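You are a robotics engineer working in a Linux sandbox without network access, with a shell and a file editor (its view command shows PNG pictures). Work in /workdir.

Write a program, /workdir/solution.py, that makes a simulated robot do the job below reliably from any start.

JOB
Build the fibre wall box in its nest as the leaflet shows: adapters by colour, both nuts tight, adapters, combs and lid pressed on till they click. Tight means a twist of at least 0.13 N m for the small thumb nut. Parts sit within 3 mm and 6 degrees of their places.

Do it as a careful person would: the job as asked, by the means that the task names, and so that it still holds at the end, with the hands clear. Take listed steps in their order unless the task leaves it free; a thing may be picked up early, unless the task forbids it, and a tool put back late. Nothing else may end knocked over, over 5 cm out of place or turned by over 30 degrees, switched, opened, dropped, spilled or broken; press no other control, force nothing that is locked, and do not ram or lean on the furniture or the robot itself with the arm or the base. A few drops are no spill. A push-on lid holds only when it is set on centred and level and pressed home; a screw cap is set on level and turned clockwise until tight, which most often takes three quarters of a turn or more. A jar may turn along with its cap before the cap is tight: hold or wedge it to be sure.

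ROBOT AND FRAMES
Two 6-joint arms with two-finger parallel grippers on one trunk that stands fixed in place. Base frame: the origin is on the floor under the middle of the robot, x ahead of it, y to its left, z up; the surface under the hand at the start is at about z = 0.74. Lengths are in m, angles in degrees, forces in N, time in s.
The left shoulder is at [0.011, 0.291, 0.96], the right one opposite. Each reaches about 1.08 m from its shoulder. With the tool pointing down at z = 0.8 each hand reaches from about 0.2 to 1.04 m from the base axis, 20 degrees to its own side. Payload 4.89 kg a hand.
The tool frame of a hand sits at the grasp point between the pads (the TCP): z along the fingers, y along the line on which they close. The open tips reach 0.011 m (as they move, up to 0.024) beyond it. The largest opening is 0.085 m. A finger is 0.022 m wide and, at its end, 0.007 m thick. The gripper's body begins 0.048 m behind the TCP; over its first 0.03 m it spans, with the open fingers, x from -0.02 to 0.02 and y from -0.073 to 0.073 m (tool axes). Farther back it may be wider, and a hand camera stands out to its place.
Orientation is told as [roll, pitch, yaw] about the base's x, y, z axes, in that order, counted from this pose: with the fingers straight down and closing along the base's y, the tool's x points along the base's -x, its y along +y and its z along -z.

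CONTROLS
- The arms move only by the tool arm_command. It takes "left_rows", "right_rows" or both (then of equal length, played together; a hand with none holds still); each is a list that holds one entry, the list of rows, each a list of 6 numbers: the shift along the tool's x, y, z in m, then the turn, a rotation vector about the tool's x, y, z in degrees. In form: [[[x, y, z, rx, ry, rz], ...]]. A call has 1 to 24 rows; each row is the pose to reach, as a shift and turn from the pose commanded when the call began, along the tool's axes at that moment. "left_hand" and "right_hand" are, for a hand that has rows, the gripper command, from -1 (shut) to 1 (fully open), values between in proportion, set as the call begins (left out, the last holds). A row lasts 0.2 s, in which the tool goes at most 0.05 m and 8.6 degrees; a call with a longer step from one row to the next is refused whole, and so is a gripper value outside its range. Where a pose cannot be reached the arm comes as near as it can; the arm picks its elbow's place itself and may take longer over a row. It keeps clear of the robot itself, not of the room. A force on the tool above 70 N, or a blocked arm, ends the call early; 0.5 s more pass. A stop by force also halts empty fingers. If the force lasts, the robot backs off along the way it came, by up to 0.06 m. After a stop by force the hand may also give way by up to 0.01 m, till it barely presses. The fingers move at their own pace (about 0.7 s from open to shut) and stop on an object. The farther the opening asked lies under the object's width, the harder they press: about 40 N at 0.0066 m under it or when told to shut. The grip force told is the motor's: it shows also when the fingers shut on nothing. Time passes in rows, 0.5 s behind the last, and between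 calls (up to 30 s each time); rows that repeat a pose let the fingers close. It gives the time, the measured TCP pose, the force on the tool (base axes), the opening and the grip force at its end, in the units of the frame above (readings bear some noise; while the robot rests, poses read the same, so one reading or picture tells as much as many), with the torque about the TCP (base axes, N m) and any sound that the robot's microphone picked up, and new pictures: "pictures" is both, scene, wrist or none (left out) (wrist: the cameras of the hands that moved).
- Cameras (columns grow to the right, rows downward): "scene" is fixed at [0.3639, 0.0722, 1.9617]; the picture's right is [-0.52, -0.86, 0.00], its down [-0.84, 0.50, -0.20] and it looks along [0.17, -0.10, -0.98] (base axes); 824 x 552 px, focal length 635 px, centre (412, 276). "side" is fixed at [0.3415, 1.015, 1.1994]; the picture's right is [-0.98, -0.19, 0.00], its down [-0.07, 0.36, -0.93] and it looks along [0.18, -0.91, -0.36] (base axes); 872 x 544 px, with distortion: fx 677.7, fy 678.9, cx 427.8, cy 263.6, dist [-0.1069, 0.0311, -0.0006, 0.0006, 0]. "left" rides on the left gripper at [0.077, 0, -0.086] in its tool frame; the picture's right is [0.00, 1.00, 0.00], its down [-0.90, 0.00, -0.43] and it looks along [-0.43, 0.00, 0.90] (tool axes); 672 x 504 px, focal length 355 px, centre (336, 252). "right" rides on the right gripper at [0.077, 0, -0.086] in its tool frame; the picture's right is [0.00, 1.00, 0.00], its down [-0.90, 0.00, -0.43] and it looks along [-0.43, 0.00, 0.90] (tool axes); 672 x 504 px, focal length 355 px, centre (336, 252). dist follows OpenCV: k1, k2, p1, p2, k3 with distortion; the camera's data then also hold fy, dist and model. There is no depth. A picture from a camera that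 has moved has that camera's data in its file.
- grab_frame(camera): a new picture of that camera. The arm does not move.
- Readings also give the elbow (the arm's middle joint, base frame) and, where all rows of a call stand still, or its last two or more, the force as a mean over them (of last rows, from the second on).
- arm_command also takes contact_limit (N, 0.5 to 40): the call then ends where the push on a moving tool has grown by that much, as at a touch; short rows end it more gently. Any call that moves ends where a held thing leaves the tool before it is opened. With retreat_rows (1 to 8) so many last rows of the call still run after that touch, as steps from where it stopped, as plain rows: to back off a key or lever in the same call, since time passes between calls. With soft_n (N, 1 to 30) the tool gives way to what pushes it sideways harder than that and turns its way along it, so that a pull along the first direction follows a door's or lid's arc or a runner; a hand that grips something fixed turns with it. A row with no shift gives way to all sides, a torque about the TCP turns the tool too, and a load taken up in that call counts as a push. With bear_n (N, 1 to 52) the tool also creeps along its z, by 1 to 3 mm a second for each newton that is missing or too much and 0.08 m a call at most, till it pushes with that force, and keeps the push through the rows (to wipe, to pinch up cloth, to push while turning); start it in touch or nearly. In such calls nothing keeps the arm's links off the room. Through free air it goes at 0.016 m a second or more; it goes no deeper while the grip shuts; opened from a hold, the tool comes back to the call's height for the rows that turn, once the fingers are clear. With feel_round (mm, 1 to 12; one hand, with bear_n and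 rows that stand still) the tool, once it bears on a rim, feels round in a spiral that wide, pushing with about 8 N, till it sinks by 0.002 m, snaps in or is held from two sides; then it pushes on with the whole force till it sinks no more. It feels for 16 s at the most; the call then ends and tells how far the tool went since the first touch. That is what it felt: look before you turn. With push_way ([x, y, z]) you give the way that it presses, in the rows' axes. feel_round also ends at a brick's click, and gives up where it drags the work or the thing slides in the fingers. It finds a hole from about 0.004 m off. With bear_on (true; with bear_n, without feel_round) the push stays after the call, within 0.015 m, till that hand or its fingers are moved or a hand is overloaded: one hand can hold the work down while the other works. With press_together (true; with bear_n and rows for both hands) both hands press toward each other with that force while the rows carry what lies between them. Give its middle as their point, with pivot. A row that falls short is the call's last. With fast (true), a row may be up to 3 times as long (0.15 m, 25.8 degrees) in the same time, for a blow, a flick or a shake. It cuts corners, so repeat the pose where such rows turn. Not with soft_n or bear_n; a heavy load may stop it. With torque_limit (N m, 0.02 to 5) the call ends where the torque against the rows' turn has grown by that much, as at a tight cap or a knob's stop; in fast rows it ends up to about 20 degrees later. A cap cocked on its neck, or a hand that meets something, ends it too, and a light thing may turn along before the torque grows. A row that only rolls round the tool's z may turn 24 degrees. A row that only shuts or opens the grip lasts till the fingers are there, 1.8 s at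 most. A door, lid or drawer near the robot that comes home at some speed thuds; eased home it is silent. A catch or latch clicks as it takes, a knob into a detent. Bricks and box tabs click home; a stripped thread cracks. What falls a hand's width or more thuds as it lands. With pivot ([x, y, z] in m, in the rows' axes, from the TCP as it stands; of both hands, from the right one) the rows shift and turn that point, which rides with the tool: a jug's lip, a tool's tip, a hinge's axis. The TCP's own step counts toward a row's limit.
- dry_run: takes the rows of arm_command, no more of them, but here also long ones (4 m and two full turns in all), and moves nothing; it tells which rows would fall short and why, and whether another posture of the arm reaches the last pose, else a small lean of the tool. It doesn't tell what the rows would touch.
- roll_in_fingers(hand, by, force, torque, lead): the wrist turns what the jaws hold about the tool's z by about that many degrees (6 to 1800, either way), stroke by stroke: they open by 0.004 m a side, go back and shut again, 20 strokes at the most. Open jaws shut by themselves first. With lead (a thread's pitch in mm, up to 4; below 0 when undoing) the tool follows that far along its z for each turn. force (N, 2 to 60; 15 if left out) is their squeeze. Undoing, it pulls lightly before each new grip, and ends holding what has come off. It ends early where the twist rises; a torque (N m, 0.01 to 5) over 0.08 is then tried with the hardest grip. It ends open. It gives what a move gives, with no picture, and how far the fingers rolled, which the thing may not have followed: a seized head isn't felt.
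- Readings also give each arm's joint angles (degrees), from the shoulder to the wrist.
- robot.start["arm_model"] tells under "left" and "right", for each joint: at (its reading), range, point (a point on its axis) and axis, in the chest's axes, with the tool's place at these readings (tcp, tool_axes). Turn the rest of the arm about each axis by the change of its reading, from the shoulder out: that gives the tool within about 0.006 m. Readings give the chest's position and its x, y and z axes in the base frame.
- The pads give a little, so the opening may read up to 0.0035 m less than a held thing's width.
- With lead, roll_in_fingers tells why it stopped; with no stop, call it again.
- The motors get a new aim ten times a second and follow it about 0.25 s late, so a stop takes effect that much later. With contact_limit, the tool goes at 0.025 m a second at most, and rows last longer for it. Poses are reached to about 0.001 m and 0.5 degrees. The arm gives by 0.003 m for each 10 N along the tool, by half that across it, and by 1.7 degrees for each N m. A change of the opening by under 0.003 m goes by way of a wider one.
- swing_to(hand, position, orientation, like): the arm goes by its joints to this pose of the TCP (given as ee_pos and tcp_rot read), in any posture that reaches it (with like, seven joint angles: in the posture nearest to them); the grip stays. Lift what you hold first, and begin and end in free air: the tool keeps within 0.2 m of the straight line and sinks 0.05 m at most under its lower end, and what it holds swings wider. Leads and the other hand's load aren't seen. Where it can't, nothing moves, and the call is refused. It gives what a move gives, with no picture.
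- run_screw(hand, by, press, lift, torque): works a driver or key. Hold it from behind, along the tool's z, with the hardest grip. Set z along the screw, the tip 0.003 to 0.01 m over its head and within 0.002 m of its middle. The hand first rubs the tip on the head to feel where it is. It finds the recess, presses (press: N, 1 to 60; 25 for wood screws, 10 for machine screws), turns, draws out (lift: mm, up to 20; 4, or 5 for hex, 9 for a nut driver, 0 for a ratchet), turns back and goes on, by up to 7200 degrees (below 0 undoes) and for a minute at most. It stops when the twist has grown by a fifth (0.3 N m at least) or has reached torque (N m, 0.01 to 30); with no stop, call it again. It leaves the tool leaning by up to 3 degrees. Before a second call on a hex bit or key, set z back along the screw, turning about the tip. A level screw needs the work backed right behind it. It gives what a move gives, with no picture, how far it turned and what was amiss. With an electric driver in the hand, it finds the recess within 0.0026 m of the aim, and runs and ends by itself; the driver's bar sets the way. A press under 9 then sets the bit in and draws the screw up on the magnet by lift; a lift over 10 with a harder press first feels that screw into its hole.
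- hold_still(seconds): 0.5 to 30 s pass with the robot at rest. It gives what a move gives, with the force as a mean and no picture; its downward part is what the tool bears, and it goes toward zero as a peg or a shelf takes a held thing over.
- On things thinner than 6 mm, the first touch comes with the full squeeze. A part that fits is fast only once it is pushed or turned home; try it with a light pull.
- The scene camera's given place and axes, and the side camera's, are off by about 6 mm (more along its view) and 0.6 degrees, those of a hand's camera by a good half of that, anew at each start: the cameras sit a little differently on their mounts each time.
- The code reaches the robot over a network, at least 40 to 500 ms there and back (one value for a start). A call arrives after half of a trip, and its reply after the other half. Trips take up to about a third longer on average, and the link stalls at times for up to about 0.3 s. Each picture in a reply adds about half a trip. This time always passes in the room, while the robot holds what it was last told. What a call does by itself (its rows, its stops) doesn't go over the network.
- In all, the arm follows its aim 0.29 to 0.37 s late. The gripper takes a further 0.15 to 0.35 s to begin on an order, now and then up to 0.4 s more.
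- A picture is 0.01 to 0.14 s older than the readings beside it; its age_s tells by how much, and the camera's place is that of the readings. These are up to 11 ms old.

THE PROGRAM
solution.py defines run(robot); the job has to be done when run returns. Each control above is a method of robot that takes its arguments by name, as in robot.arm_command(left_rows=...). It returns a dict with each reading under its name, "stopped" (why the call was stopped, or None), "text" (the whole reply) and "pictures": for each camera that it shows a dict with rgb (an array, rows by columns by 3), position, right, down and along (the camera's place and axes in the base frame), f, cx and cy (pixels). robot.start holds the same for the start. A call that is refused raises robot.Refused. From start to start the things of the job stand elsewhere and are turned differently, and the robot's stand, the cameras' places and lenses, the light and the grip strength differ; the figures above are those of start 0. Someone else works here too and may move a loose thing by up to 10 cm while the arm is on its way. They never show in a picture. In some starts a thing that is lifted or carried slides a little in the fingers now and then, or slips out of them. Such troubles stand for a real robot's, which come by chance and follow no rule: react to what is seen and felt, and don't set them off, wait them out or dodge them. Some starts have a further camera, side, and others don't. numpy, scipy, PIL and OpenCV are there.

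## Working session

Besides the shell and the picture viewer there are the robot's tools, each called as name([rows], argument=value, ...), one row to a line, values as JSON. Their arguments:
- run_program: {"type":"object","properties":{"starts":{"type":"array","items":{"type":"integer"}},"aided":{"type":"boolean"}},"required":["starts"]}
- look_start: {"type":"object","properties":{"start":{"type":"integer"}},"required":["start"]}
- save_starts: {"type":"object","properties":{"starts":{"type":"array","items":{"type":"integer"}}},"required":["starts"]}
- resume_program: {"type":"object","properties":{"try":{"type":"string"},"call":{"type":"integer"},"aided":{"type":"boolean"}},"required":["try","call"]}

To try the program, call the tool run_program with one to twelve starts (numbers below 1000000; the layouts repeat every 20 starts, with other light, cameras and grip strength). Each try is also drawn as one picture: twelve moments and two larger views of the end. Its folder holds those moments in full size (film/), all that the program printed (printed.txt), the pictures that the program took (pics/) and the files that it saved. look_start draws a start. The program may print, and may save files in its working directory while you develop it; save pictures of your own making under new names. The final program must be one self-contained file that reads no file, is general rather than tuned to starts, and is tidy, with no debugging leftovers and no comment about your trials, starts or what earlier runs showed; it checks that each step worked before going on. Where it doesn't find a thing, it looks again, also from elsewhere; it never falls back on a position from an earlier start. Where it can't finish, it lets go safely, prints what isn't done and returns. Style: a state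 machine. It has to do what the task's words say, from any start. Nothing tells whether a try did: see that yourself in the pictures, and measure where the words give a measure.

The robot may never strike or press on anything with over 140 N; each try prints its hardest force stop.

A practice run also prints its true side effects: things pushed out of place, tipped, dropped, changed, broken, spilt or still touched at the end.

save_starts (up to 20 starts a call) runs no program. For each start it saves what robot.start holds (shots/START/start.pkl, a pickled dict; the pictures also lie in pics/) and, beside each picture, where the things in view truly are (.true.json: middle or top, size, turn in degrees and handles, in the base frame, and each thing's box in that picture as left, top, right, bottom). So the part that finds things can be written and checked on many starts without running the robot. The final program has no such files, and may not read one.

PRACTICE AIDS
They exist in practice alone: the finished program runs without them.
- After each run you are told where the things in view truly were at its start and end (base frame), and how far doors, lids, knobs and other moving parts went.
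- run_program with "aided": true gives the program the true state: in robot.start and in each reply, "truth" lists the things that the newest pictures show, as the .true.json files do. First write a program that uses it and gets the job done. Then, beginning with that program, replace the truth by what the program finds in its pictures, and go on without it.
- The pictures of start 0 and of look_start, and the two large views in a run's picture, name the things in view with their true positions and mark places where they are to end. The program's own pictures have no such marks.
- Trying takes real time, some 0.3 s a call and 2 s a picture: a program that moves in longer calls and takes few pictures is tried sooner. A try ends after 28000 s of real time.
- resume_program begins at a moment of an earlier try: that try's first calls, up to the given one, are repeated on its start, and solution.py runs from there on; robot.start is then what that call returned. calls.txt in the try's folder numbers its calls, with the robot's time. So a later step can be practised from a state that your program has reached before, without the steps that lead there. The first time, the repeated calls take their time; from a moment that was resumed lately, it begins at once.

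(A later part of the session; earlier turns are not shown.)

```bash
cd /workdir; cat src/c_vision.py src/c2_find.py src/d_arm.py
```

```text
# ---------------------------------------------------------------- seeing

FLAT_AXES = np.eye(6)[[0, 1, 5]]
MOUNT_SPREAD = np.array([4, 4, 6, 0.5, 0.5, 0.5])


def pixel_jacobian(view, pose, points, axes, with_mount):
    """Pixel motion of the points for each free axis of the pose and of the camera's mount."""
    h = 0.02
    world = pose(points)
    base = view.project(world)
    columns = [view.project(pose.nudged(h * axis)(points)) - base for axis in axes]
    for i in range(6 if with_mount else 0):
        view.mount_error[i] += h
        columns.append(view.project(world) - base)
        view.mount_error[i] -= h
    return np.stack(columns, -1) / h


def robust_step(jacobian, misses, weights, scale, stiffness, pull):
    """Least squares that gives little weight to misses much larger than scale."""
    step = np.zeros(jacobian.shape[1])
    for _ in range(5):
        w = weights / (1 + ((misses - jacobian @ step) / scale) ** 2)
        step = np.linalg.solve(jacobian.T @ (jacobian * w[:, None]) + np.diag(stiffness),
                               jacobian.T @ (w * misses) + stiffness * pull)
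    return step


def fit_edges(views, shape, pose, axes, reaches, others=(), with_mount=False):
    """Moves the pose along the axes until the shape's edges lie on the pictures' edges.

    Returns the pose and the share of the edge points that have a picture's edge under them.
    """
    support = 0.0
    for reach in reaches:
        jacobian, misses, contrast = [], [], []
        for view in views:
            points, uv, normals = view.outline(shape, pose, others)
            if len(points) >= 8:
                found = view.find_edges(uv, normals, reach)
                motion = pixel_jacobian(view, pose, points, axes, with_mount)
                jacobian.append(np.einsum("nck,nc->nk", motion, normals))
                misses.append(found[0])
                contrast.append(found[1])
        if not jacobian:
            return pose, 0.0
        jacobian, misses, contrast = map(np.concatenate, (jacobian, misses, contrast))
        count = jacobian.shape[1]
        step = robust_step(jacobian, misses, np.clip((contrast - 0.025) / 0.1, 0, 1),
                           max(reach / 3, 0.6), np.full(count, 0.2), np.zeros(count))
        pose = pose.nudged(step[:len(axes)] @ axes)
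        if with_mount:
            views[0].mount_error += step[len(axes):]
        support = float(np.mean((contrast > 0.05) & (abs(misses - jacobian @ step) < 1.0)))
    return pose, support


def grain(view):
    """Strength and direction of the edge at each pixel, whichever of its sides is the brighter."""
    log = np.log(view.image + 20)
    gx, gy = [cv2.Sobel(log, cv2.CV_32F, dx, 1 - dx) / 8 for dx in (1, 0)]
    field = np.stack([(gx * gx - gy * gy).sum(2), 2 * (gx * gy).sum(2)], -1)
    return field / (np.linalg.norm(field, axis=2, keepdims=True) + 0.004)


def has_slid(before, after, shape, held):
    """Whether a part in the fingers shows elsewhere in the second picture than in the first."""
    mask = grown(before.cover(shape, before.tool @ held), 2) & before.clear()
    pattern, later = grain(before)[mask], grain(after)
    likeness, shift = max((np.sum(pattern * np.roll(later, rows, 0)[mask]), rows) for rows in range(-24, 25))
    return abs(shift) > 1 or likeness < 0.25 * np.sum(pattern ** 2)


def orange_spots(view, z):
    """Middle pixel and bench position of each orange patch of a nest corner's size."""
    red, green, blue = np.moveaxis(view.image + 4, 2, 0)
    mask = ((red > 1.3 * green) & (red > 1.7 * blue) & (red > 40)).astype(np.uint8)
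    mask = cv2.morphologyEx(mask, cv2.MORPH_CLOSE, np.ones((3, 3)))
    _, _, stats, middles = cv2.connectedComponentsWithStats(mask)
    spots = []
    for area, middle in zip(stats[1:, 4], middles[1:]):
        here, right, below = view.on_plane(middle + np.array([(0, 0), (1, 0), (0, 1)]), z)
        if 150 < area * np.linalg.norm(np.cross(right - here, below - here)) < 1400:
            spots.append((middle, here))
    return spots


def find_nest(views):
    """Rough pose of the nest from its orange corners, or None. Its slots may be on either side."""
    z = NOMINAL_BENCH_Z
    spots = np.array([at for view in views for _, at in orange_spots(view, z + 14)]).reshape(-1, 3)
    best, best_cost = None, 42.0
    for a in spots:
        for b in spots:
            d = b - a
            if abs(np.hypot(d[0], d[1]) - 2 * np.hypot(*NEST_MARKS[0, :2])) > 20:
                continue
            for mark in NEST_MARKS[2:]:
                yaw = np.degrees(np.arctan2(d[1], d[0]) - np.arctan2(mark[1], mark[0]))
                pose = Pose.flat(*(a + b)[:2] / 2, z, wrap(yaw, 180))
                gaps = np.linalg.norm(pose(NEST_MARKS)[:, None] - spots, axis=2).min(1)
                cost = np.minimum(gaps, 25).sum()
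                if cost < best_cost:
                    best, best_cost = pose, cost
    return best


def calibrate(views, box):
    """Fits one hand camera's mount error together with the box's pose. Returns pose, support."""
    mount_error = views[0].mount_error
    spots = [orange_spots(view, box.p[2] + 14) for view in views]
    margin = np.array([(dx, dy, 0) for dx in (-15, 15) for dy in (-15, 15)])
    for _ in range(4):
        jacobian, misses = [np.zeros((0, 9))], [np.zeros(0)]
        for view, seen in zip(views, spots):
            for mark in NEST_MARKS:
                near = [uv for uv, at in seen if np.linalg.norm(at - box(mark)) < 25]
                if len(near) == 1 and view.shows(box(mark + margin)).all():
                    jacobian.append(pixel_jacobian(view, box, mark[None], FLAT_AXES, True)[0])
                    misses.append(near[0] - view.project(box(mark)))
        misses = np.concatenate(misses)
        step = robust_step(np.vstack(jacobian), misses, np.ones(len(misses)), 8.0,
                           np.r_[[0.01] * 3, 6 / MOUNT_SPREAD ** 2], np.r_[[0] * 3, -mount_error])
        box = box.nudged(step[:3] @ FLAT_AXES)
        mount_error += step[3:]
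    ways = [fit_edges(views, BOX, way, FLAT_AXES, (3,), [(BOX_FITTINGS, way)])[1]
            for way in (box, box @ Pose.flat(0, 0, 0, 180))]
    box = box @ Pose.flat(0, 0, 0, 180 * int(np.argmax(ways)))
    box, _ = fit_edges(views, BOX, box, FLAT_AXES, (7, 5, 4, 3), [(BOX_FITTINGS, box)], True)
    return fit_edges(views, BOX, box, np.eye(6)[[0, 1, 2, 5]], (3, 2, 2, 1.5, 1.5, 1.5),
                     [(BOX_FITTINGS, box)], True)


# ---------------------------------------------------------------- finding the parts

def tones(view):
    """Log brightness, log blue over red and log blue over green of every pixel."""
    log = np.log(view.image + 6)
    return np.stack([log.mean(2), log[..., 2] - log[..., 0], log[..., 2] - log[..., 1]], -1)


def bench_tone(views):
    """The bench's blue as this camera renders it."""
    pixels = np.vstack([tones(view)[view.clear()][::7] for view in views])
    tone = np.median(pixels[(pixels[:, 1] > 0.38) & (pixels[:, 2] > 0.12)], 0)
    return np.median(pixels[(abs(pixels[:, 1:] - tone[1:]) < (0.15, 0.08)).all(1)], 0)


def paints(relative):
    """Masks of the colours that occur, from tones relative to the bench's."""
    light, over_red, over_green = np.moveaxis(relative, -1, 0)
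    redness = over_green - over_red
    warm = (over_red < -0.8) | ((over_green < -0.45) & (redness > 0.2))
    green = (over_green < -0.3) & (redness < -0.1)
    blue = (over_green > 0.13) & (over_red > 0.05)
    grey = ~warm & ~green & ((over_red + 1.5 * over_green < -0.4) | (light < -0.9))
    return {"bench": ~(warm | green | blue | grey), "blue": blue, "green": green, "grey": grey,
            "yellow": warm & (redness < 0.66), "orange": warm & (redness > 0.6)}


class Chart:
    """A picture laid out on a level plane, one cell to the mm, rows along x."""

    def __init__(self, view, tone, z):
        self.view, self.z, self.eye = view, z, view.camera.p
        radius = 1.6 * (self.eye[2] - z)
        ground = view.on_plane(np.argwhere(view.clear()[::8, ::8])[:, ::-1] * 8, z)[:, :2]
        ground = ground[np.linalg.norm(ground - self.eye[:2], axis=1) < radius]
        self.corner = np.floor(ground.min(0)) - 10
        x, y = np.indices(np.int32(np.ptp(ground, axis=0) + 20)) + self.corner[:, None, None]
        uv = view.project(np.stack([x, y, 0 * x + z], -1)).astype(np.float32)
        relative = cv2.remap(tones(view) - np.float32(tone), uv, None, cv2.INTER_LINEAR)
        self.seen = cv2.remap(np.uint8(view.clear()), uv, None, cv2.INTER_NEAREST) > 0
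        self.seen &= np.hypot(x - self.eye[0], y - self.eye[1]) < radius
        self.light = relative[..., 0]
        self.paints = paints(relative)
        self.taken = np.zeros_like(self.seen)

    def shadow(self, shape, pose, corner=None, size=None, cell=1):
        """The cells that the shape covers, on the whole chart or on a patch of it."""
        corner = self.corner if corner is None else corner
        mask = np.zeros(size or self.seen.shape, np.uint8)
        for hull in shape.hulls:
            ray = pose(hull) - self.eye
            flat = self.eye + ray * (self.z - self.eye[2]) / np.minimum(ray[:, 2:], -10)
            cells = (flat[:, 1::-1] - corner[::-1]) / cell
            cv2.fillConvexPoly(mask, cv2.convexHull(np.int32(np.round(cells * 8))), 1, shift=3)
        return mask > 0

    def take(self, shape, pose):
        self.taken |= grown(self.shadow(shape, pose), 2)

    def lacks(self, part):
        """Whether bare bench shows where this part's top should be."""
        shape, raised = part.kind.shape, part.pose.shifted(dz=0.6 * part.kind.size[2])
        place = ~grown(~(self.shadow(shape, part.pose) & self.shadow(shape, raised)), 3)
        bare = np.sum(place & self.seen & self.paints["bench"])
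        return bare > min(max(0.3 * place.sum(), 10), 900)

    def match(self, kind, cells):
        """The best place for this kind around some cells of its paint: score and pose."""
        cell = int(np.clip(kind.size[1] / 25, 1, 4))
        half = int((0.6 * np.hypot(*kind.size[:2]) + 1.3 * kind.size[2] + 8) / cell)
        margin = half * cell
        low, high = cells.min(0) - margin, cells.max(0) + margin + 1
        middle = self.corner + np.round(cells.mean(0))
        rows, columns = np.ix_(*[np.arange(a, b, cell) for a, b in zip(low, high)])
        inside_chart = (rows >= 0) & (rows < len(self.seen)) & (columns >= 0) & (columns < len(self.seen.T))
        window = (rows % len(self.seen), columns % len(self.seen.T))
        known = np.float32(inside_chart & self.seen[window] & ~self.taken[window])
        painted, bare = [known * (2 * np.float32(self.paints[paint][window]) - 1)
                         for paint in (kind.paint, "bench")]
        bare += 0.7 * (inside_chart & self.taken[window])

        def best_at(yaw):
            body = self.shadow(kind.shape, Pose.flat(*middle, self.z, yaw), middle - margin,
                               (2 * half + 1,) * 2, cell)
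            core, ring = ~grown(~body, 1), grown(body, 4) & ~grown(body, 2 if cell == 1 else 1)
            score = sum(cv2.matchTemplate(signed, np.float32(weights), cv2.TM_CCORR) for signed, weights in
                        ((painted, 0.35 * core / core.sum() + 0.15 * body / body.sum()),
                         (bare, 0.5 * ring / ring.sum())))
            at = np.array(np.unravel_index(score.argmax(), score.shape))
            return float(score.max()), Pose.flat(*(self.corner + low + margin + at * cell), self.z, yaw)

        if kind.round:
            return best_at(0)
        best = max(map(best_at, range(0, 180, 15)), key=itemgetter(0))
        for step in (7, 3.5, 1.5) if best[0] > 0.35 else ():
            best = max(best, best_at(best[1].yaw - step), best_at(best[1].yaw + step), key=itemgetter(0))
        return best

    def shade_fits(self, kind, pose):
        """Tells the grey parts of like size apart by their brightness."""
        light = self.light[self.shadow(kind.shape, pose) & self.seen]
        if kind in (CASSETTE, COVER):
            return (np.percentile(light, 40) > 0.2) == (kind is CASSETTE)
        if kind in (SPLITTER, BAR):
            label, ends = [np.median(self.view.colours(self.view.project(pose(
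                [(s * x, y, kind.size[2]) for s in (-1, 1) for x in places for y in (-4, 0, 4)]))))
                for places in ((4, 10, 16, 21), (33, 35))]
            return (label > 1.5 * ends and np.percentile(light, 25) < 0) == (kind is SPLITTER)
        return kind is not GROMMET or np.median(light) < -0.1

    def find_parts(self):
        """The parts that lie on the chart's plane outside the taken cells."""
        parts = []
        by_the_edge = grown(~self.seen, 4)
        for paint in ("grey", "yellow", "orange", "blue", "green"):
            mask = self.paints[paint] & self.seen & ~self.taken
            _, labels, stats, _ = cv2.connectedComponentsWithStats(np.uint8(~grown(~grown(mask, 1), 2)))
            for label in 1 + np.argsort(-stats[1:, 4]):
                left, top, width, height, _ = stats[label]
                cells = np.argwhere(labels[top:top + height, left:left + width] == label) + (top, left)
                cut_off = by_the_edge[tuple(cells.T)].any()
                while True:
                    cells = cells[~self.taken[tuple(cells.T)]]
                    found = [(*self.match(kind, cells), kind) for kind in KINDS
                             if kind.paint == paint and kind.may_cover(len(cells), cut_off)]
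                    found = [f for f in found if f[0] > 0.68 and self.shade_fits(f[2], f[1])]
                    if not found:
                        break
                    _, pose, kind = max(found, key=itemgetter(0))
                    parts.append(Part(kind, pose, np.linalg.norm(pose.p - self.eye)))
                    self.take(kind.shape, pose)
        return parts


class Leaflet:
    """The leaflet's tent: origin in the middle of its front foot, leaning back along x."""

    def __init__(self, pose, width):
        self.pose, self.half_width = pose, width / 2 + 6
        self.hulls = [np.array([(x, s * self.half_width, z) for s in (-1, 1)
                                for x, z in ((-2, 0), (148, 262), (300, 0))])]

    def heights(self, x, y):
        local = self.pose.inv()(np.stack([x, y, 0 * x], -1))
        return np.where(abs(local[..., 1]) < self.half_width, np.clip(1.8 * (local[..., 0] + 3), 0, 270), 0)


class Bench:
    """The bench top as the survey shows it, with the wall on its right and the leaflet on it."""

    CORNER, CELL, CELLS = np.array([150.0, -800.0]), 4, (300, 400)

    def __init__(self, charts, nest):
        x, y = np.indices(self.CELLS) * self.CELL + self.CORNER[:, None, None]
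        blue = np.zeros(self.CELLS, bool)
        for chart in charts:
            blue |= ndimage.map_coordinates(chart.paints["bench"] & chart.seen,
                                            [x - chart.corner[0], y - chart.corner[1]], order=0)
        labels, _ = ndimage.label(ndimage.binary_opening(blue))
        top = labels == 1 + np.bincount(labels.ravel())[1:].argmax()
        self.top = ndimage.binary_fill_holes(top)
        beside = top.any(1) & (abs(x[:, 0] - nest.p[0]) < 200)
        self.wall_y = float(np.median(np.where(top, y, np.inf).min(1)[beside]))
        self.leaflet = self.find_leaflet(y[0], np.where(top, x, 0).max(0), nest)

    def find_leaflet(self, y, end_x, nest):
        """Its foot is the straight line on which the blue ends behind the nest."""
        behind = (end_x > nest.p[0] + 100) & (end_x < nest.p[0] + 330) & (abs(y - nest.p[1]) < 400)
        lines = [(np.sum(behind & (abs(end_x + y * slope - level) < 3)), slope, level)
                 for slope in np.arange(-0.25, 0.25, 0.01) for level in nest.p[0] + np.arange(100, 330, 2)]
        count, slope, level = max(lines)
        if count < 30:
            return None
        foot = level - y * slope
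        runs, _ = ndimage.label(~self.holds(np.stack([foot + 12, y], 1)))
        span = y[runs == np.bincount(runs[behind & (abs(end_x - foot) < 3)]).argmax()]
        return Leaflet(Pose.flat(level - span.mean() * slope, span.mean(), nest.p[2],
                                 np.degrees(np.arctan(slope))), np.ptp(span) + self.CELL)

    def holds(self, points):
        """Which of these points are over the bench top."""
        return ndimage.map_coordinates(self.top, ((points[:, :2] - self.CORNER) / self.CELL).T, order=0)


# ---------------------------------------------------------------- the arms

ARM_REACH = 806.0
ROLL_LIMIT = 165.0
WALL_GAP = 75.0
BENCH_GAP = 120.0


class Setback(Exception):
    """Something went wrong that a new look and a new attempt may put right."""


class Impasse(Exception):
    """The job can't go on."""


def tool_pose(position, yaw, lean=(0.0, 0.0)):
    """The tool pointing down at this yaw, then leant by a rotation vector about base x and y."""
    return Pose(position, turn((lean[0], lean[1], 0)) @ turn((0, 0, yaw)) @ DOWN)


def lean_of(tool):
    axis = np.cross((0, 0, -1), tool.r[:, 2])[:2]
    size = np.linalg.norm(axis)
    return axis * np.degrees(np.arcsin(min(size, 1.0))) / max(size, 1e-9)


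def poses_of(course):
    """Tool poses of a course: rows of position, yaw and lean."""
    return [tool_pose(c[:3], c[3], c[4:]) for c in course]


def eased(course, stride):
    """The poses of the rows that run along a course, starting and ending gently."""
    steps = np.diff(course, axis=0)
    run = np.r_[0, np.cumsum(np.maximum(np.linalg.norm(steps[:, :3], axis=1) / stride,
                                        np.linalg.norm(steps[:, 3:], axis=1) / 7.0))]
    count = 1
    while True:
        paces = np.minimum(np.minimum(1 + np.arange(count), count - np.arange(count)) / 3, 1)
        if paces.sum() >= run[-1]:
            break
        count += 1
    marks = np.cumsum(paces) / paces.sum() * run[-1]
    return poses_of(np.stack([np.interp(marks, run, column) for column in np.transpose(course)], 1))


class Arm:
    """One arm with its gripper and camera. Poses are in mm, in the base frame.

    tool is the measured pose. aim is where the tool would be if nothing were in its way.
    box is the box as this arm's camera saw it. clicked follows the sounds of snap fits.
    """

    def __init__(self, robot, name):
        self.robot, self.name = robot, name
        self.side = 1 if name == "left" else -1
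        self.foot = (np.array(robot.start["arm_model"][name]["point"][0])
                     + robot.start["chest position"]) * 1000
        self.rest = tool_pose((440, 430 if self.side > 0 else -330, 1020), 0)
        self.mount_error = np.zeros(6)
        self.box = self.bench_tone = None
        self.clicked = False
        self.read(robot.start)
        self.aim = self.tool

    def read(self, reply):
        self.reply = reply
        angles = reply[self.name + "_tcp_rot"]
        self.tool = Pose(np.array(reply[self.name + "_ee_pos"]) * 1000,
                         Rotation.from_euler("xyz", angles, degrees=True).as_matrix() @ DOWN)
        self.opening = reply[self.name + "_grip_width"] * 1000
        self.force = np.array(reply.get(self.name + "_mean force", reply[self.name + "_wrist_force"]))
        self.twist = reply[self.name + "_torque"][2]
        heard = str(reply.get("heard"))
        if "snap" in heard or "pop" in heard:
            self.clicked = heard.rfind("snap") > heard.rfind("pop")

    def posture(self, tool):
        """Heading of the arm's plane, the forearm's end and the wrist's roll for a tool pose."""
        wrist = tool.p - 242 * tool.r[:, 2] - self.foot
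        offset = -134.0 * self.side
        heading = np.arctan2(wrist[1], wrist[0]) - np.arcsin(offset / max(np.hypot(*wrist[:2]), 135))
        across = np.array([-np.sin(heading), np.cos(heading), 0])
        outward = np.cross(tool.r[:, 2], across)
        outward /= np.linalg.norm(outward)
        forearm_end = self.foot + wrist - 100 * outward - offset * across
        back = -tool.r[:, 0]
        roll = np.arctan2(-np.cross(outward, back) @ tool.r[:, 2], outward @ back)
        return np.degrees(heading), forearm_end, np.degrees(roll)

    def leeway(self, tool, wall_y):
        """By how many mm the pose is within reach and keeps the forearm off the wall."""
        _, forearm_end, roll = self.posture(tool)
        stretch = np.linalg.norm(forearm_end - self.foot)
        return min(stretch - 250, ARM_REACH - stretch, 5 * (ROLL_LIMIT - abs(roll)),
                   forearm_end[1] - wall_y - WALL_GAP, forearm_end[2] - NOMINAL_BENCH_Z - BENCH_GAP,
                   self.side * tool.p[1] + 220)

    def coordinates(self, tool):
        """Position, unwrapped yaw and lean: the coordinates in which the tool moves straight."""
        lean = lean_of(tool)
        yaw = Pose(r=turn((-lean[0], -lean[1], 0)) @ tool.r).yaw
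        heading = self.posture(tool)[0]
        return np.r_[tool.p, heading + wrap(yaw - heading), lean]

    @property
    def roll_angle(self):
        """The upright tool's yaw, counted from the arm's plane."""
        return self.coordinates(self.tool)[3] - self.posture(self.tool)[0]

    def send(self, poses, opening=None, **options):
        """One arm_command through these poses. Returns why it stopped, or None."""
        back = self.aim.inv()
        rows = []
        for pose in poses:
            step = back @ pose
            rows.append([float(v) for v in
                         np.r_[step.p / 1000, Rotation.from_matrix(step.r).as_rotvec(degrees=True)]])
        options[self.name + "_rows"] = [rows]
        if opening is not None:
            options[self.name + "_hand"] = float(np.interp(opening, OPENINGS, GRIP_COMMANDS))
        self.read(self.robot.arm_command(**options))
        stopped = self.reply["stopped"]
        if not stopped:
            self.aim = poses[-1]
        elif "on the row's line" in stopped:
            self.aim = poses[-1].shifted(dz=self.tool.p[2] - poses[-1].p[2])
        else:
            self.aim = self.tool
        return stopped

    def follow(self, poses, opening=None, **options):
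        """Goes through free air along these poses."""
        for i in range(0, len(poses), 24):
            stopped = self.send(poses[i:i + 24], opening, **options)
            if stopped:
                raise Setback(stopped)
        self.aim = self.tool

    def move(self, target, opening=None, stride=45.0):
        self.follow(eased([self.coordinates(self.aim), self.coordinates(target)], stride), opening)

    def rise(self, height):
        self.move(self.aim.shifted(dz=height))

    def lower(self, target, limit, pace=2.5):
        """Goes straight down to the target, or until it meets something. Returns why it stopped."""
        height = self.aim.p[2] - target.p[2]
        poses = [target.shifted(dz=dz) for dz in np.linspace(height, 0, int(abs(height) / pace) + 2)[1:]]
        for i in range(0, len(poses), 21):
            part = poses[i:i + 21]
            stopped = self.send(part + part[-1:] * 2, contact_limit=limit)
            if stopped:
                return stopped
        return None

    def descend(self, target):
        """Feels its way down to a target in free air, and corrects its aim just before it."""
        for height in (7, 0):
            if self.lower(target.shifted(dz=height), 7, pace=4):
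                raise Setback("the hand met something on its way down")
            self.aim = self.tool

    def grip(self, opening):
        self.send([self.aim], opening)

    def roll(self, axis, height, angle, **options):
        """Turns the upright tool about an axis to this angle from the arm's plane."""
        start = self.coordinates(self.aim)
        yaw = self.posture(self.aim)[0] + angle
        course = np.linspace(start, (*axis, height, yaw, 0, 0), 2 + int(abs(yaw - start[3]) / 23))
        return self.send(poses_of(course[1:]), **options)

    def tighten(self, twist):
        """Turns the nut between the fingers clockwise. Returns whether this twist was reached."""
        self.read(self.robot.roll_in_fingers(hand=self.name, by=360, force=30, torque=twist,
                                             lead=THREAD_PITCH))
        self.aim = self.tool
        return "torque asked for" in str(self.reply["stopped"])

    def look(self, opening=None):
        """A picture from rest."""
        self.follow([self.aim], opening, pictures="wrist")
        return View(self.reply["pictures"][self.name], self.mount_error, self.opening, self.tool)
```

```bash
cd /workdir; cat src/e_plan.py src/c3_stray.py
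```

```text
# ---------------------------------------------------------------- what stands where

class Scene:
    """The bench with the box, the parts fitted in it and the loose parts."""

    def __init__(self, box, bench):
        self.box, self.bench = box, bench
        self.loose, self.fitted = [], []
        self.trails, self.last_poses = {}, {}
        x, y = np.indices(np.array(Bench.CELLS) * Bench.CELL) + Bench.CORNER[:, None, None]
        self.surroundings = np.float32(np.where(y < bench.wall_y - 7, 1000, 0))
        if bench.leaflet:
            self.surroundings += bench.leaflet.heights(x, y)

    def assembly(self, box):
        """Shapes and poses of the box and of what is fitted in it."""
        return [(BOX, box), (BOX_FITTINGS, box)] + [(s.kind.shape, box @ s.seat) for s in self.fitted]

    def things(self, box=None, without=None):
        """Shapes and poses of all that is known to stand on the bench."""
        return self.assembly(box or self.box) + [(p.kind.shape, p.pose) for p in self.loose if p is not without]

    def update(self, chart):
        """Takes in the loose parts that the chart shows and forgets those that it shows gone."""
        for shape, pose in self.assembly(self.box) + [(p.kind.shape, p.pose) for p in self.loose if p.astray]:
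            chart.take(shape, pose)
        if self.bench.leaflet:
            chart.take(self.bench.leaflet, self.bench.leaflet.pose)
        for part in [p for p in self.loose if not p.astray and chart.lacks(p)]:
            self.forget(part)
        for new in chart.find_parts():
            rivals = [p for p in self.loose if not p.astray and (p.covers(new) or new.covers(p))]
            if not self.bench.holds(new.pose.p[None])[0] or any(self.outranks(p, new) for p in rivals):
                continue
            self.loose = [p for p in self.loose if p not in rivals] + [new]

    @staticmethod
    def outranks(old, new):
        if old.kind is new.kind:
            return old.seen_from < 0.8 * new.seen_from and np.linalg.norm(old.pose.p - new.pose.p) < 5
        return old.kind.size[0] > 2 * new.kind.size[0] and old.kind.paint == new.kind.paint

    def forget(self, part):
        self.loose.remove(part)
        self.lose(part.kind, part.pose)

    def lose(self, kind, pose, since=None):
        """Notes a part's last known pose, and its way there in stretches that one look can cover."""
        since = since or pose
        marks = np.linspace(pose.p, since.p, 2 + int(np.linalg.norm(pose.p - since.p) / 280))
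        self.trails[kind] = list(zip(marks[1:], marks)) + [self.way_across_box]
        self.last_poses[kind] = pose

    @property
    def way_across_box(self):
        return tuple(self.box([(0, -150, 0), (0, 150, 0)]))

    def next_trail(self, kind):
        """The stretches on which a part may lie, one after the other."""
        stretches = self.trails.setdefault(kind, [self.way_across_box])
        stretches.append(stretches.pop(0))
        return stretches[-1]

    def parts(self, kind):
        return [p for p in self.loose if p.kind is kind]


class Relief:
    """The height of everything in the scene over each mm of the bench, widened by a margin."""

    def __init__(self, scene, margin, without=None):
        things = scene.things(without=without)
        self.z = scene.box.p[2]
        heights = np.zeros_like(scene.surroundings)
        for hull in sorted((pose(h) for shape, pose in things for h in shape.hulls), key=lambda h: h[:, 2].max()):
            cells = np.int32(np.round((hull[:, :2] - Bench.CORNER)[:, ::-1] * 8))
            cv2.fillConvexPoly(heights, cv2.convexHull(cells), float(hull[:, 2].max() - self.z), shift=3)
        disc = cv2.getStructuringElement(cv2.MORPH_ELLIPSE, (2 * margin + 1,) * 2)
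        self.heights = cv2.dilate(np.maximum(heights, scene.surroundings), disc)

    def depth(self, points, floor=0.0):
        """How deep the deepest of these points lies in something; below zero if all are clear."""
        cells = np.clip(np.int32(np.round(points[..., :2] - Bench.CORNER)), 0, np.array(self.heights.shape) - 1)
        return (np.maximum(self.heights[cells[..., 0], cells[..., 1]], floor) + self.z - points[..., 2]).max(-1)


@cache
def hand_points(opening, width):
    """Points on the underside of the hand, for fingers that close from opening to width."""
    tip, half = tip_reach(width), opening / 2
    points = [(x, y, -70) for x in (55, 78, 100) for y in (0, 16, 32)]
    points += [(x, y, -42) for x in (-20, 0, 20) for y in (30, 45, 60, 73)]
    points += [(x, y, tip - up) for x in np.linspace(-11, 11, 7) for up in (0, 8, 20)
               for y in np.linspace(width / 2, half + 7.5, 5)]
    points += [(x, half + out, tip - up) for x in (-7.5, 0, 7.5) for out, up in ((11, 6), (15, 14), (22, 36))]
    for radius, z in ((48, -80), (60, -160), (75, -230), (75, -300)):
        points += [(radius * np.cos(a), radius * np.sin(a), z) for a in np.linspace(0, np.pi, 9)]
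    return np.vstack([points, np.array(points) * (1, -1, 1)])


@cache
def body_points(kind):
    """Points on the bottom and the top of the block that holds a part."""
    x, y = [np.linspace(-size / 2, size / 2, int(size / 8) + 2) for size in kind.size[:2]]
    return np.array(list(product(x, y, (0, kind.size[2]))))


# ---------------------------------------------------------------- planning

VANTAGE_DISTANCE = 140.0
LEANS = (0, -8, 8, -15, 15, -22, 22, -30, 30, -40, -50, -60)
SKEWS = (6, 12, 18, 25, 34, 45)
LIFTS = (0, 2.5, 5, 9, 13)
PLAYS = ((14, 0), (9, 1.5), (5, 5), (3, 12))
LYINGS = turn([(0, 0, 0), (180, 0, 0), (90, 0, 0), (-90, 0, 0), (0, 90, 0), (0, -90, 0)])


@dataclass(frozen=True, eq=False)
class Grip:
    """A way to hold a kind of part. A plain one is good for fitting it; others only for moving it.

    tool is the tool's pose in the part's frame, held the part's pose in the shut hand, and laying
    the tool's pose over the spot where it lays the part. The fingers touch at span and end at width.
    """
    cost: float
    tool: Pose
    held: Pose
    laying: Pose
    width: float
    span: float
    opening: float
    plain: bool


def lines_across(kind, lying):
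    """Where fingers can close on a part that lies like this: cost, yaw, skew, offset, width and span.

    Fingers that close at a skew turn the part with them. A round part always counts as turned.
    """
    level = abs(lying[2, 2]) > 0.5
    if level and (kind.round or kind.knob):
        width = kind.knob or kind.size[1]
        return [(0.01 * (angle % 90) + abs(x), angle * (not kind.round), angle * kind.round, x, width, width)
                for angle in range(0, 360, 15) for x in (0, -4, 4, -8, 8)]
    lines = []
    for yaw in (0, 90, 180, 270):
        length, width, _ = abs(turn((0, 0, -yaw)) @ lying) @ kind.size
        crosswise = level and yaw % 180 > 0
        cost = crosswise * (3 + width / 10)
        if crosswise and kind.flange:
            lines += [(9, yaw, 0, x, ADAPTER_WIDTH, ADAPTER_WIDTH) for x in (-length / 2, length / 2)]
        else:
            lines += [(cost + 25 * abs(x) / length, yaw, 0, x, width, width)
                      for x in np.linspace(-1, 1, 9) * np.clip(0.42 * length, length / 4 + 8, 62)]
        for skew, side in product(SKEWS if width < length + 10 else (), (-1, 1)):
            cos, sin = np.cos(np.radians(skew)), np.sin(np.radians(skew))
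            span = min(width * cos + length * sin, (width + FINGER_WIDTH * sin) / cos)
            lines.append((cost + 10 + skew / 2, yaw, side * skew, 0, width, span))
    return lines


def leaning_tool(x, z, lean, width):
    """The tool that closes along y on x with its lowest point at z, its camera's side lowered by lean."""
    axes = turn((0, -lean, 0)) @ DOWN
    tips = np.array([x + np.clip(0.22 * lean, -8, 8), 0, z + 11 * abs(axes[2, 0])])
    return Pose(tips - axes[:, 2] * tip_reach(width), axes)


def righting(kind, tool, held, lean, width):
    """The cost and the pose of a tool that swings the held part over and lays it on its next face."""
    swung = Pose(r=turn((0, lean - LEANS[-1], 0))) @ tool
    body = (swung @ held)(body_points(kind))
    bottom = min(body[:, 2].min(), swung(hand_points(width + 9, width))[:, 2].min())
    cost = 0.4 * (30 - lean) + 0.4 * np.ptp(body[:, 2]) + 1.5 * (body[:, 2].min() - bottom)
    return cost, swung.shifted(-body[:, 0].mean(), 0, 0.6 - bottom)


@cache
def grips(kind, face):
    """All ways to hold a part that lies on this face, the best first."""
    lying, upright, found = LYINGS[face], face == 0, []
    height = abs(lying[2]) @ kind.size
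    part = Pose((0, 0, height / 2) - lying @ kind.middle, lying)
    lowest = kind.tip_height if upright else max(1.5, height - 17)
    for line, lean, lift in product(lines_across(kind, lying), LEANS, LIFTS):
        cost, yaw, skew, offset, width, span = line
        if height - lowest - lift <= 2 or span > WIDE_OPEN:
            continue
        laying = leaning_tool(offset, lowest + lift, lean, width)
        tool, squared = part.inv() @ Pose.flat(0, 0, 0, yaw + skew) @ laying, Pose.flat(0, 0, 0, -yaw) @ part
        held = laying.inv() @ squared
        plain = upright and cost < 1 and lean == 0 and lift == 0
        cost += 0.6 * min(lift, 6) * lift + 12 * (not plain)
        if lean >= 0 and -squared.r[0, 2] > squared.r[2, 2] + 0.5:
            extra, laying = righting(kind, laying, held, lean, width)
        else:
            extra = 0.35 * abs(lean) + 45 * (not upright)
        found += [Grip(cost + extra + risk, tool, held, laying, width, span, min(span + play, WIDE_OPEN), plain)
                  for play, risk in PLAYS if span + play < WIDE_OPEN + 4]
    return sorted(found, key=lambda grip: grip.cost)


@dataclass
class Grasp:
    """A grip on one part by one arm. It is direct if the arm can go on to fit the part."""
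    cost: float
    arm: Arm
    part: Part
    grip: Grip
    tool: Pose
    direct: bool


def seat_pose(scene, arm, step, held):
    """The tool pose that puts a part, held like this, in its seat. None if out of reach."""
    poses = [arm.box @ step.seat @ Pose.flat(0, 0, 0, yaw) @ held.inv() for yaw in (0, 180)]
    poses = [pose for pose in poses if arm.leeway(pose, scene.bench.wall_y) > 5]
    return min(poses, key=lambda pose: abs(arm.posture(pose)[2]), default=None)


def plan_grasp(scene, arms, step, part, relief, failed=(), worst=np.inf):
    """The best grasp of this part, or None. It prefers the first arm and shuns tool poses that failed."""
    best, wall_y = None, scene.bench.wall_y
    faces = np.flatnonzero(LYINGS[:, 2] @ part.pose.r[2] > 0.57)
    for grip in merge(*[grips(part.kind, face) for face in faces], key=lambda grip: grip.cost):
        if grip.cost > worst:
            break
        tool = part.pose @ grip.tool
        points = tool(hand_points(grip.opening, grip.width))
        if (tool.tilt > 65 or relief.depth(points) > -0.5
                or tool(hand_points(WIDE_OPEN, 0))[:, 1].min() < wall_y + 4):
            continue
        repeats = sum(np.linalg.norm(tool.p - f.p) < 6 and abs(tool.r[:, 1] @ f.r[:, 1]) > 0.9 for f in failed)
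        crowding = any(relief.depth(points + (dx, dy, 0)) > -0.5 for dx in (-2, 2) for dy in (-2, 2))
        for order, arm in enumerate(arms):
            leeway = min(arm.leeway(pose, wall_y) for pose in (tool, tool.shifted(dz=80)))
            if leeway < 0:
                continue
            direct = grip.plain and not part.astray and seat_pose(scene, arm, step, grip.held) is not None
            turning = abs(arm.coordinates(tool)[3] - arm.coordinates(arm.aim)[3])
            cost = (grip.cost + 12 * (grip.plain and not direct) + 3 * crowding + 8 * repeats + 2 * order
                    + 0.15 * max(0, 20 - leeway) + 0.006 * (turning + abs(arm.posture(tool)[2])))
            if cost < worst:
                best, worst = Grasp(cost, arm, part, grip, tool, direct), cost
    return best


def spare_places(scene, arms, step, grip):
    """Tool poses that lay the held part on free bench from where it can be fitted, the nearest first."""
    arm, kind, wall_y = arms[0], step.kind, scene.bench.wall_y
    now = arm.tool @ grip.laying.inv()
    wide, narrow = Relief(scene, 24), Relief(scene, 1)
    hand = hand_points(grip.width + 9, grip.width)
    spots = [scene.box((x, y, 0)) for x in range(-280, 81, 20) for y in range(-340, 421, 20)]
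    for spot in sorted(spots, key=lambda spot: np.linalg.norm(spot - now.p)):
        for swing in (0, 45, -45, 90, -90, 135, -135, 180):
            tool = Pose.flat(*spot, now.yaw + swing) @ grip.laying
            place = Pose.flat(*spot, (tool @ grip.held).yaw)
            ground = place(body_points(kind))
            if (spot[0] > 400 and wide.depth(ground) < 0.1 and wide.depth(tool(hand[hand[:, 2] < -40])) < -3
                    and arm.leeway(tool, wall_y) > 10
                    and scene.bench.holds(np.vstack([ground + (d, d, 0) for d in (-30, 30)])).all()
                    and any(a.leeway(tool_pose(tool.p, 0), wall_y) > 25 for a in arms)):
                if plan_grasp(scene, arms, step, Part(kind, place), narrow, worst=5):
                    yield tool
                break


def plan_vantage(scene, arm, spot, yaw):
    """A tool pose that points at the spot from as nearly above it as the arm can, or None."""
    relief = Relief(scene, 10)
    homeward = (arm.rest.p - spot) * (1, 1, 0) + (-150, 50, 0)
    homeward /= np.linalg.norm(homeward)
    for lean in range(0, 41, 8):
        for back in (0, 40, 80):
            pose = tool_pose(spot + back * homeward, yaw, lean * np.cross((0, 0, 1), homeward)[:2])
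            pose.p -= VANTAGE_DISTANCE * pose.r[:, 2]
            if arm.leeway(pose, scene.bench.wall_y) > 10 and relief.depth(pose(hand_points(WIDE_OPEN, WIDE_OPEN)), 70) < -10:
                return pose
    return None


def plan_route(scene, arm, goal, points, floor):
    """The rows of a way to the goal that keeps these tool points over everything, or None."""
    relief = Relief(scene, 10)
    start, end = arm.coordinates(arm.aim), arm.coordinates(goal)
    back = min(start[0], end[0], scene.box.p[0])
    detours = ([], [(back, start[1], start)], [(back, end[1], end)],
               [(back - 60, start[1], start), (back - 60, end[1], end)])
    best = (np.inf, None)
    for detour in detours:
        corners = [start] + [np.r_[x, y, like[2:]] for x, y, like in detour] + [end]
        course = np.vstack([np.linspace(a, b, 2 + int(np.delete(abs(b - a), 2).max() / 8))
                            for a, b in zip(corners, corners[1:])])
        needed = course[:, 2] + [relief.depth(pose(points), floor) + 10 for pose in poses_of(course)]
        run = np.r_[0, np.cumsum(np.linalg.norm(np.diff(course[:, :2], axis=0), axis=1))]
        hump = np.minimum(np.maximum.accumulate(needed), np.maximum.accumulate(needed[::-1])[::-1])
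        ends = np.maximum(hump[[0, -1]], (start[2], end[2]))
        hump[[0, -1]] = ends
        course[:, 2] = (hump[None] - 0.6 * abs(run[:, None] - run[None])).max(1)
        cost = run[-1] + 4 * course[:, 2].max()
        if cost < best[0] and all(arm.leeway(pose, scene.bench.wall_y) > -8 for pose in poses_of(course)):
            best = (cost, course)
        if best[1] is not None and needed.max() < scene.box.p[2] + 140:
            break
    if best[1] is None:
        return None
    course = best[1]
    legs = [([start, course[0]], 30), (course, 45), ([course[-1], end], 30)]
    return [pose for leg, stride in legs if np.ptp(leg, axis=0).max() > 0.05
            for pose in eased(np.array(leg), stride)] or [goal]


# ---------------------------------------------------------------- finding a part that fell

SECTORS = 8


@cache
def aspects(kind):
    """Directions all round a part, with points and tangents of the edges seen from each."""
    z = np.linspace(-0.99, 0.99, 120)
    around, radius = 2.4 * np.arange(len(z)), np.sqrt(1 - z * z)
    directions = np.stack([radius * np.cos(around), radius * np.sin(around), z], 1)
    points, tangents = [], []
    for direction in directions:
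        p, t = kind.shape.edges(kind.middle + 250 * direction)
        pick = np.linspace(0, len(p) - 1, 40).astype(int)
        points.append((p[pick] - kind.middle).T)
        tangents.append(t[pick].T)
    return np.float32(directions), np.float32(points), np.float32(tangents)


def sector_of(right, down):
    """In which sector of a half turn each of these directions in a picture lies."""
    return np.int32(np.arctan2(down, right) * (SECTORS / np.pi) + (SECTORS + 0.5)) % SECTORS


class Traces:
    """The edges and the paint in a picture that the known things do not account for."""

    def __init__(self, view, tone, kind, known, leaflet):
        self.view, self.kind, self.clear = view, kind, view.clear()
        if leaflet:
            self.clear &= ~view.cover(leaflet, leaflet.pose)
        self.clear[0, 0] = False
        self.explained = np.zeros((SECTORS, *self.clear.shape), np.uint8)
        alike = np.zeros_like(self.clear)
        for shape, pose in known:
            if kind.paint == "grey" or shape in (kind.shape, NUT.shape, SPOOL.shape, NEST_CORNERS):
                alike |= view.cover(shape, pose)
            _, uv, normals = view.outline(shape, pose)
            along = normals[:, ::-1] * (1, -1)
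            for start, end, sector in zip(np.int32(uv - 5 * along), np.int32(uv + 5 * along), sector_of(*along.T)):
                for beside in (-1, 0, 1):
                    cv2.line(self.explained[(sector + beside) % SECTORS], start, end, 1, 6)
        field = grain(view)
        strength = np.linalg.norm(field, axis=2)
        self.edges = [np.float32(np.clip(-2 * field @ (np.cos(a), np.sin(a)) - strength, 0, 1) * self.clear)
                      for a in 2 * np.pi * np.arange(SECTORS) / SECTORS]
        relative = tones(view) - tone
        painted = paints(relative)[kind.paint] & ((relative[..., 0] < -0.3) | (kind is not GROMMET))
        self.paint = np.where(painted, np.where(grown(alike, 3), 0.1, 1.0), -1.0) * self.clear
        self.merits = None

    def spread(self, width):
        """Lets each edge count over this many pixels."""
        window = (width, width)
        self.merits = np.float32([
            np.maximum(cv2.blur(cv2.dilate(edges * (1 - explained), np.ones(window)), window) - 0.25,
                       np.where(explained * edges > 0.2, 0, -1)) * self.clear
            for edges, explained in zip(self.edges, self.explained)])

    def pixels(self, x, y, z):
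        """Numbers of the pixels that show points in the camera's frame; the blank first if out of sight."""
        height, width = self.clear.shape
        u, v = [np.int32(along / np.maximum(z, 1) * float(focal) + float(centre + 0.5))
                for along, focal, centre in zip((x, y), self.view.focal, self.view.centre)]
        return (v * width + u) * ((u >= 0) & (u < width) & (v >= 0) & (v < height))

    def score(self, middles, rotations):
        """How well the part fits the picture in each of these poses."""
        directions, points, tangents = aspects(self.kind)
        camera = self.view.camera
        axes, offsets = np.float32(camera.r.T @ rotations), np.float32(camera.inv()(middles))
        aspect = (np.einsum("ni,nij->nj", -offsets, axes) @ directions.T).argmax(1)
        outline, (dx, dy, dz) = [(axes @ vectors[aspect]).swapaxes(0, 1) for vectors in (points, tangents)]
        x, y, z = outline + offsets.T[..., None]
        on_edges = sector_of(dx * z - x * dz, dy * z - y * dz) * self.clear.size + self.pixels(x, y, z)
        inside = self.pixels(*(0.6 * outline[..., ::3] + offsets.T[..., None]))
        return self.merits.take(on_edges).mean(1) + 0.3 * self.paint.take(inside).mean(1)


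class Hunt:
    """Searches several pictures for a part that may lie anywhere and anyhow near a trail."""

    def __init__(self, views, tone, kind, scene):
        self.views, self.kind, self.known = views, kind, scene.things()
        self.last_pose = scene.last_poses.get(kind, scene.box)
        self.relief = Relief(scene, 0)
        corners = (NEST_CORNERS, scene.box)
        self.traces = [Traces(view, tone, kind, self.known + [corners], scene.bench.leaflet) for view in views]
        self.random = np.random.default_rng(0)

    def score(self, middles, rotations):
        return np.mean([traces.score(middles, rotations) for traces in self.traces], 0)

    def toss(self, trail, tipping, tilt):
        """The best of many random poses that rest on something near the trail: middles and rotations."""
        kind, random, count = self.kind, self.random, 10000
        start, end = trail
        middles = start + random.random((count, 1)) * (end - start) + random.normal(0, 40, (count, 3))
        flips = np.eye(3)[random.choice(2, count)] * tipping
        rotations = (turn(random.random((count, 1)) * (0, 0, 360))
                     @ turn(random.normal(0, (tilt, tilt, 0), (count, 3))) @ turn(flips))
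        body = np.vstack([*product(np.linspace(-0.45, 0.45, 7), (-0.45, 0, 0.45), (-0.5, 0.5)),
                          np.eye(3) / 2, -np.eye(3) / 2]) * kind.size
        middles[:, 2] += self.relief.depth(body @ rotations.transpose(0, 2, 1) + middles[:, None])
        best = np.argsort(-self.score(middles, rotations))[:20]
        return middles[best], rotations[best]

    def climb(self, middles, rotations, axes, keep):
        """Improves each pose by random steps along the axes and keeps the best ones."""
        count, tries = len(middles), 24
        swing = np.degrees(np.array([3.5, 3.5, 2]) / np.linalg.norm(self.kind.size))
        for _ in range(6):
            size = (count * tries, len(axes))
            steps = (self.random.normal(0, 1, size) * (self.random.random(size) < 0.6)) @ axes
            steps[::tries] = 0
            middles = np.repeat(middles, tries, 0) + steps[:, :3]
            rotations = turn(steps[:, 3:] * swing) @ np.repeat(rotations, tries, 0)
            scores = self.score(middles, rotations).reshape(count, tries)
            best = scores.argmax(1) + tries * np.arange(count)
            middles, rotations = middles[best], rotations[best]
        best = np.argsort(-scores.max(1))[:keep]
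        return middles[best], rotations[best]

    def best_fit(self, poses, axes):
        """Fits these poses to the edges, either way up if that shows. Returns pose, support and merit."""
        kind, fits = self.kind, []
        for start in poses + [kind.turned_over(pose) for pose in poses if 180 in kind.tipping_angles]:
            pose, support = fit_edges(self.views, kind.shape, start, axes, (4, 3, 2, 1.5), self.known)
            merit = self.score(pose(kind.middle)[None], pose.r[None])[0]
            fits.append((kind.likeliest(pose, self.last_pose.r[:, 2]), support, merit))
        return max(fits, key=lambda fit: fit[1] + fit[2])

    def candidates(self, trail, tilts, axes):
        """The best poses on each face that the part may lie on, worked out from coarse to fine."""
        kind, families = self.kind, dict.fromkeys(self.kind.tipping_angles)
        for width, keep in zip((9, 5, 5, 3) if kind.size[0] < 100 else (15, 9, 5, 3), (80, 50, 25, 4)):
            for traces in self.traces:
                traces.spread(width)
            for tipping, poses in families.items():
                poses = poses or map(np.concatenate, zip(*[self.toss(trail, tipping, tilt) for tilt in tilts]))
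                families[tipping] = self.climb(*poses, axes * width / 4, keep)
        return [Pose(middle - r @ kind.middle, r) for poses in families.values() for middle, r in zip(*poses)]

    def find(self, trail, least_merit):
        """The part as it lies, or None. It is taken to lie flat unless a tilt fits clearly better."""
        flat = self.best_fit(self.candidates(trail, [0] * 5, FLAT_AXES), FLAT_AXES)
        tilted = self.best_fit(self.candidates(trail, [4, 8, 12, 16] * 2, np.eye(6)) + [self.last_pose], np.eye(6))
        pose, support, merit = flat if min(flat[1] / 0.8 - tilted[1], flat[2] / 0.9 - tilted[2]) > 0 else tilted
        if support < 0.65 or merit < least_merit:
            return None
        return Part(self.kind, pose, np.inf, astray=pose.r[2, 2] < 0.9999 or abs(pose.p[2] - self.relief.z) > 1)
```

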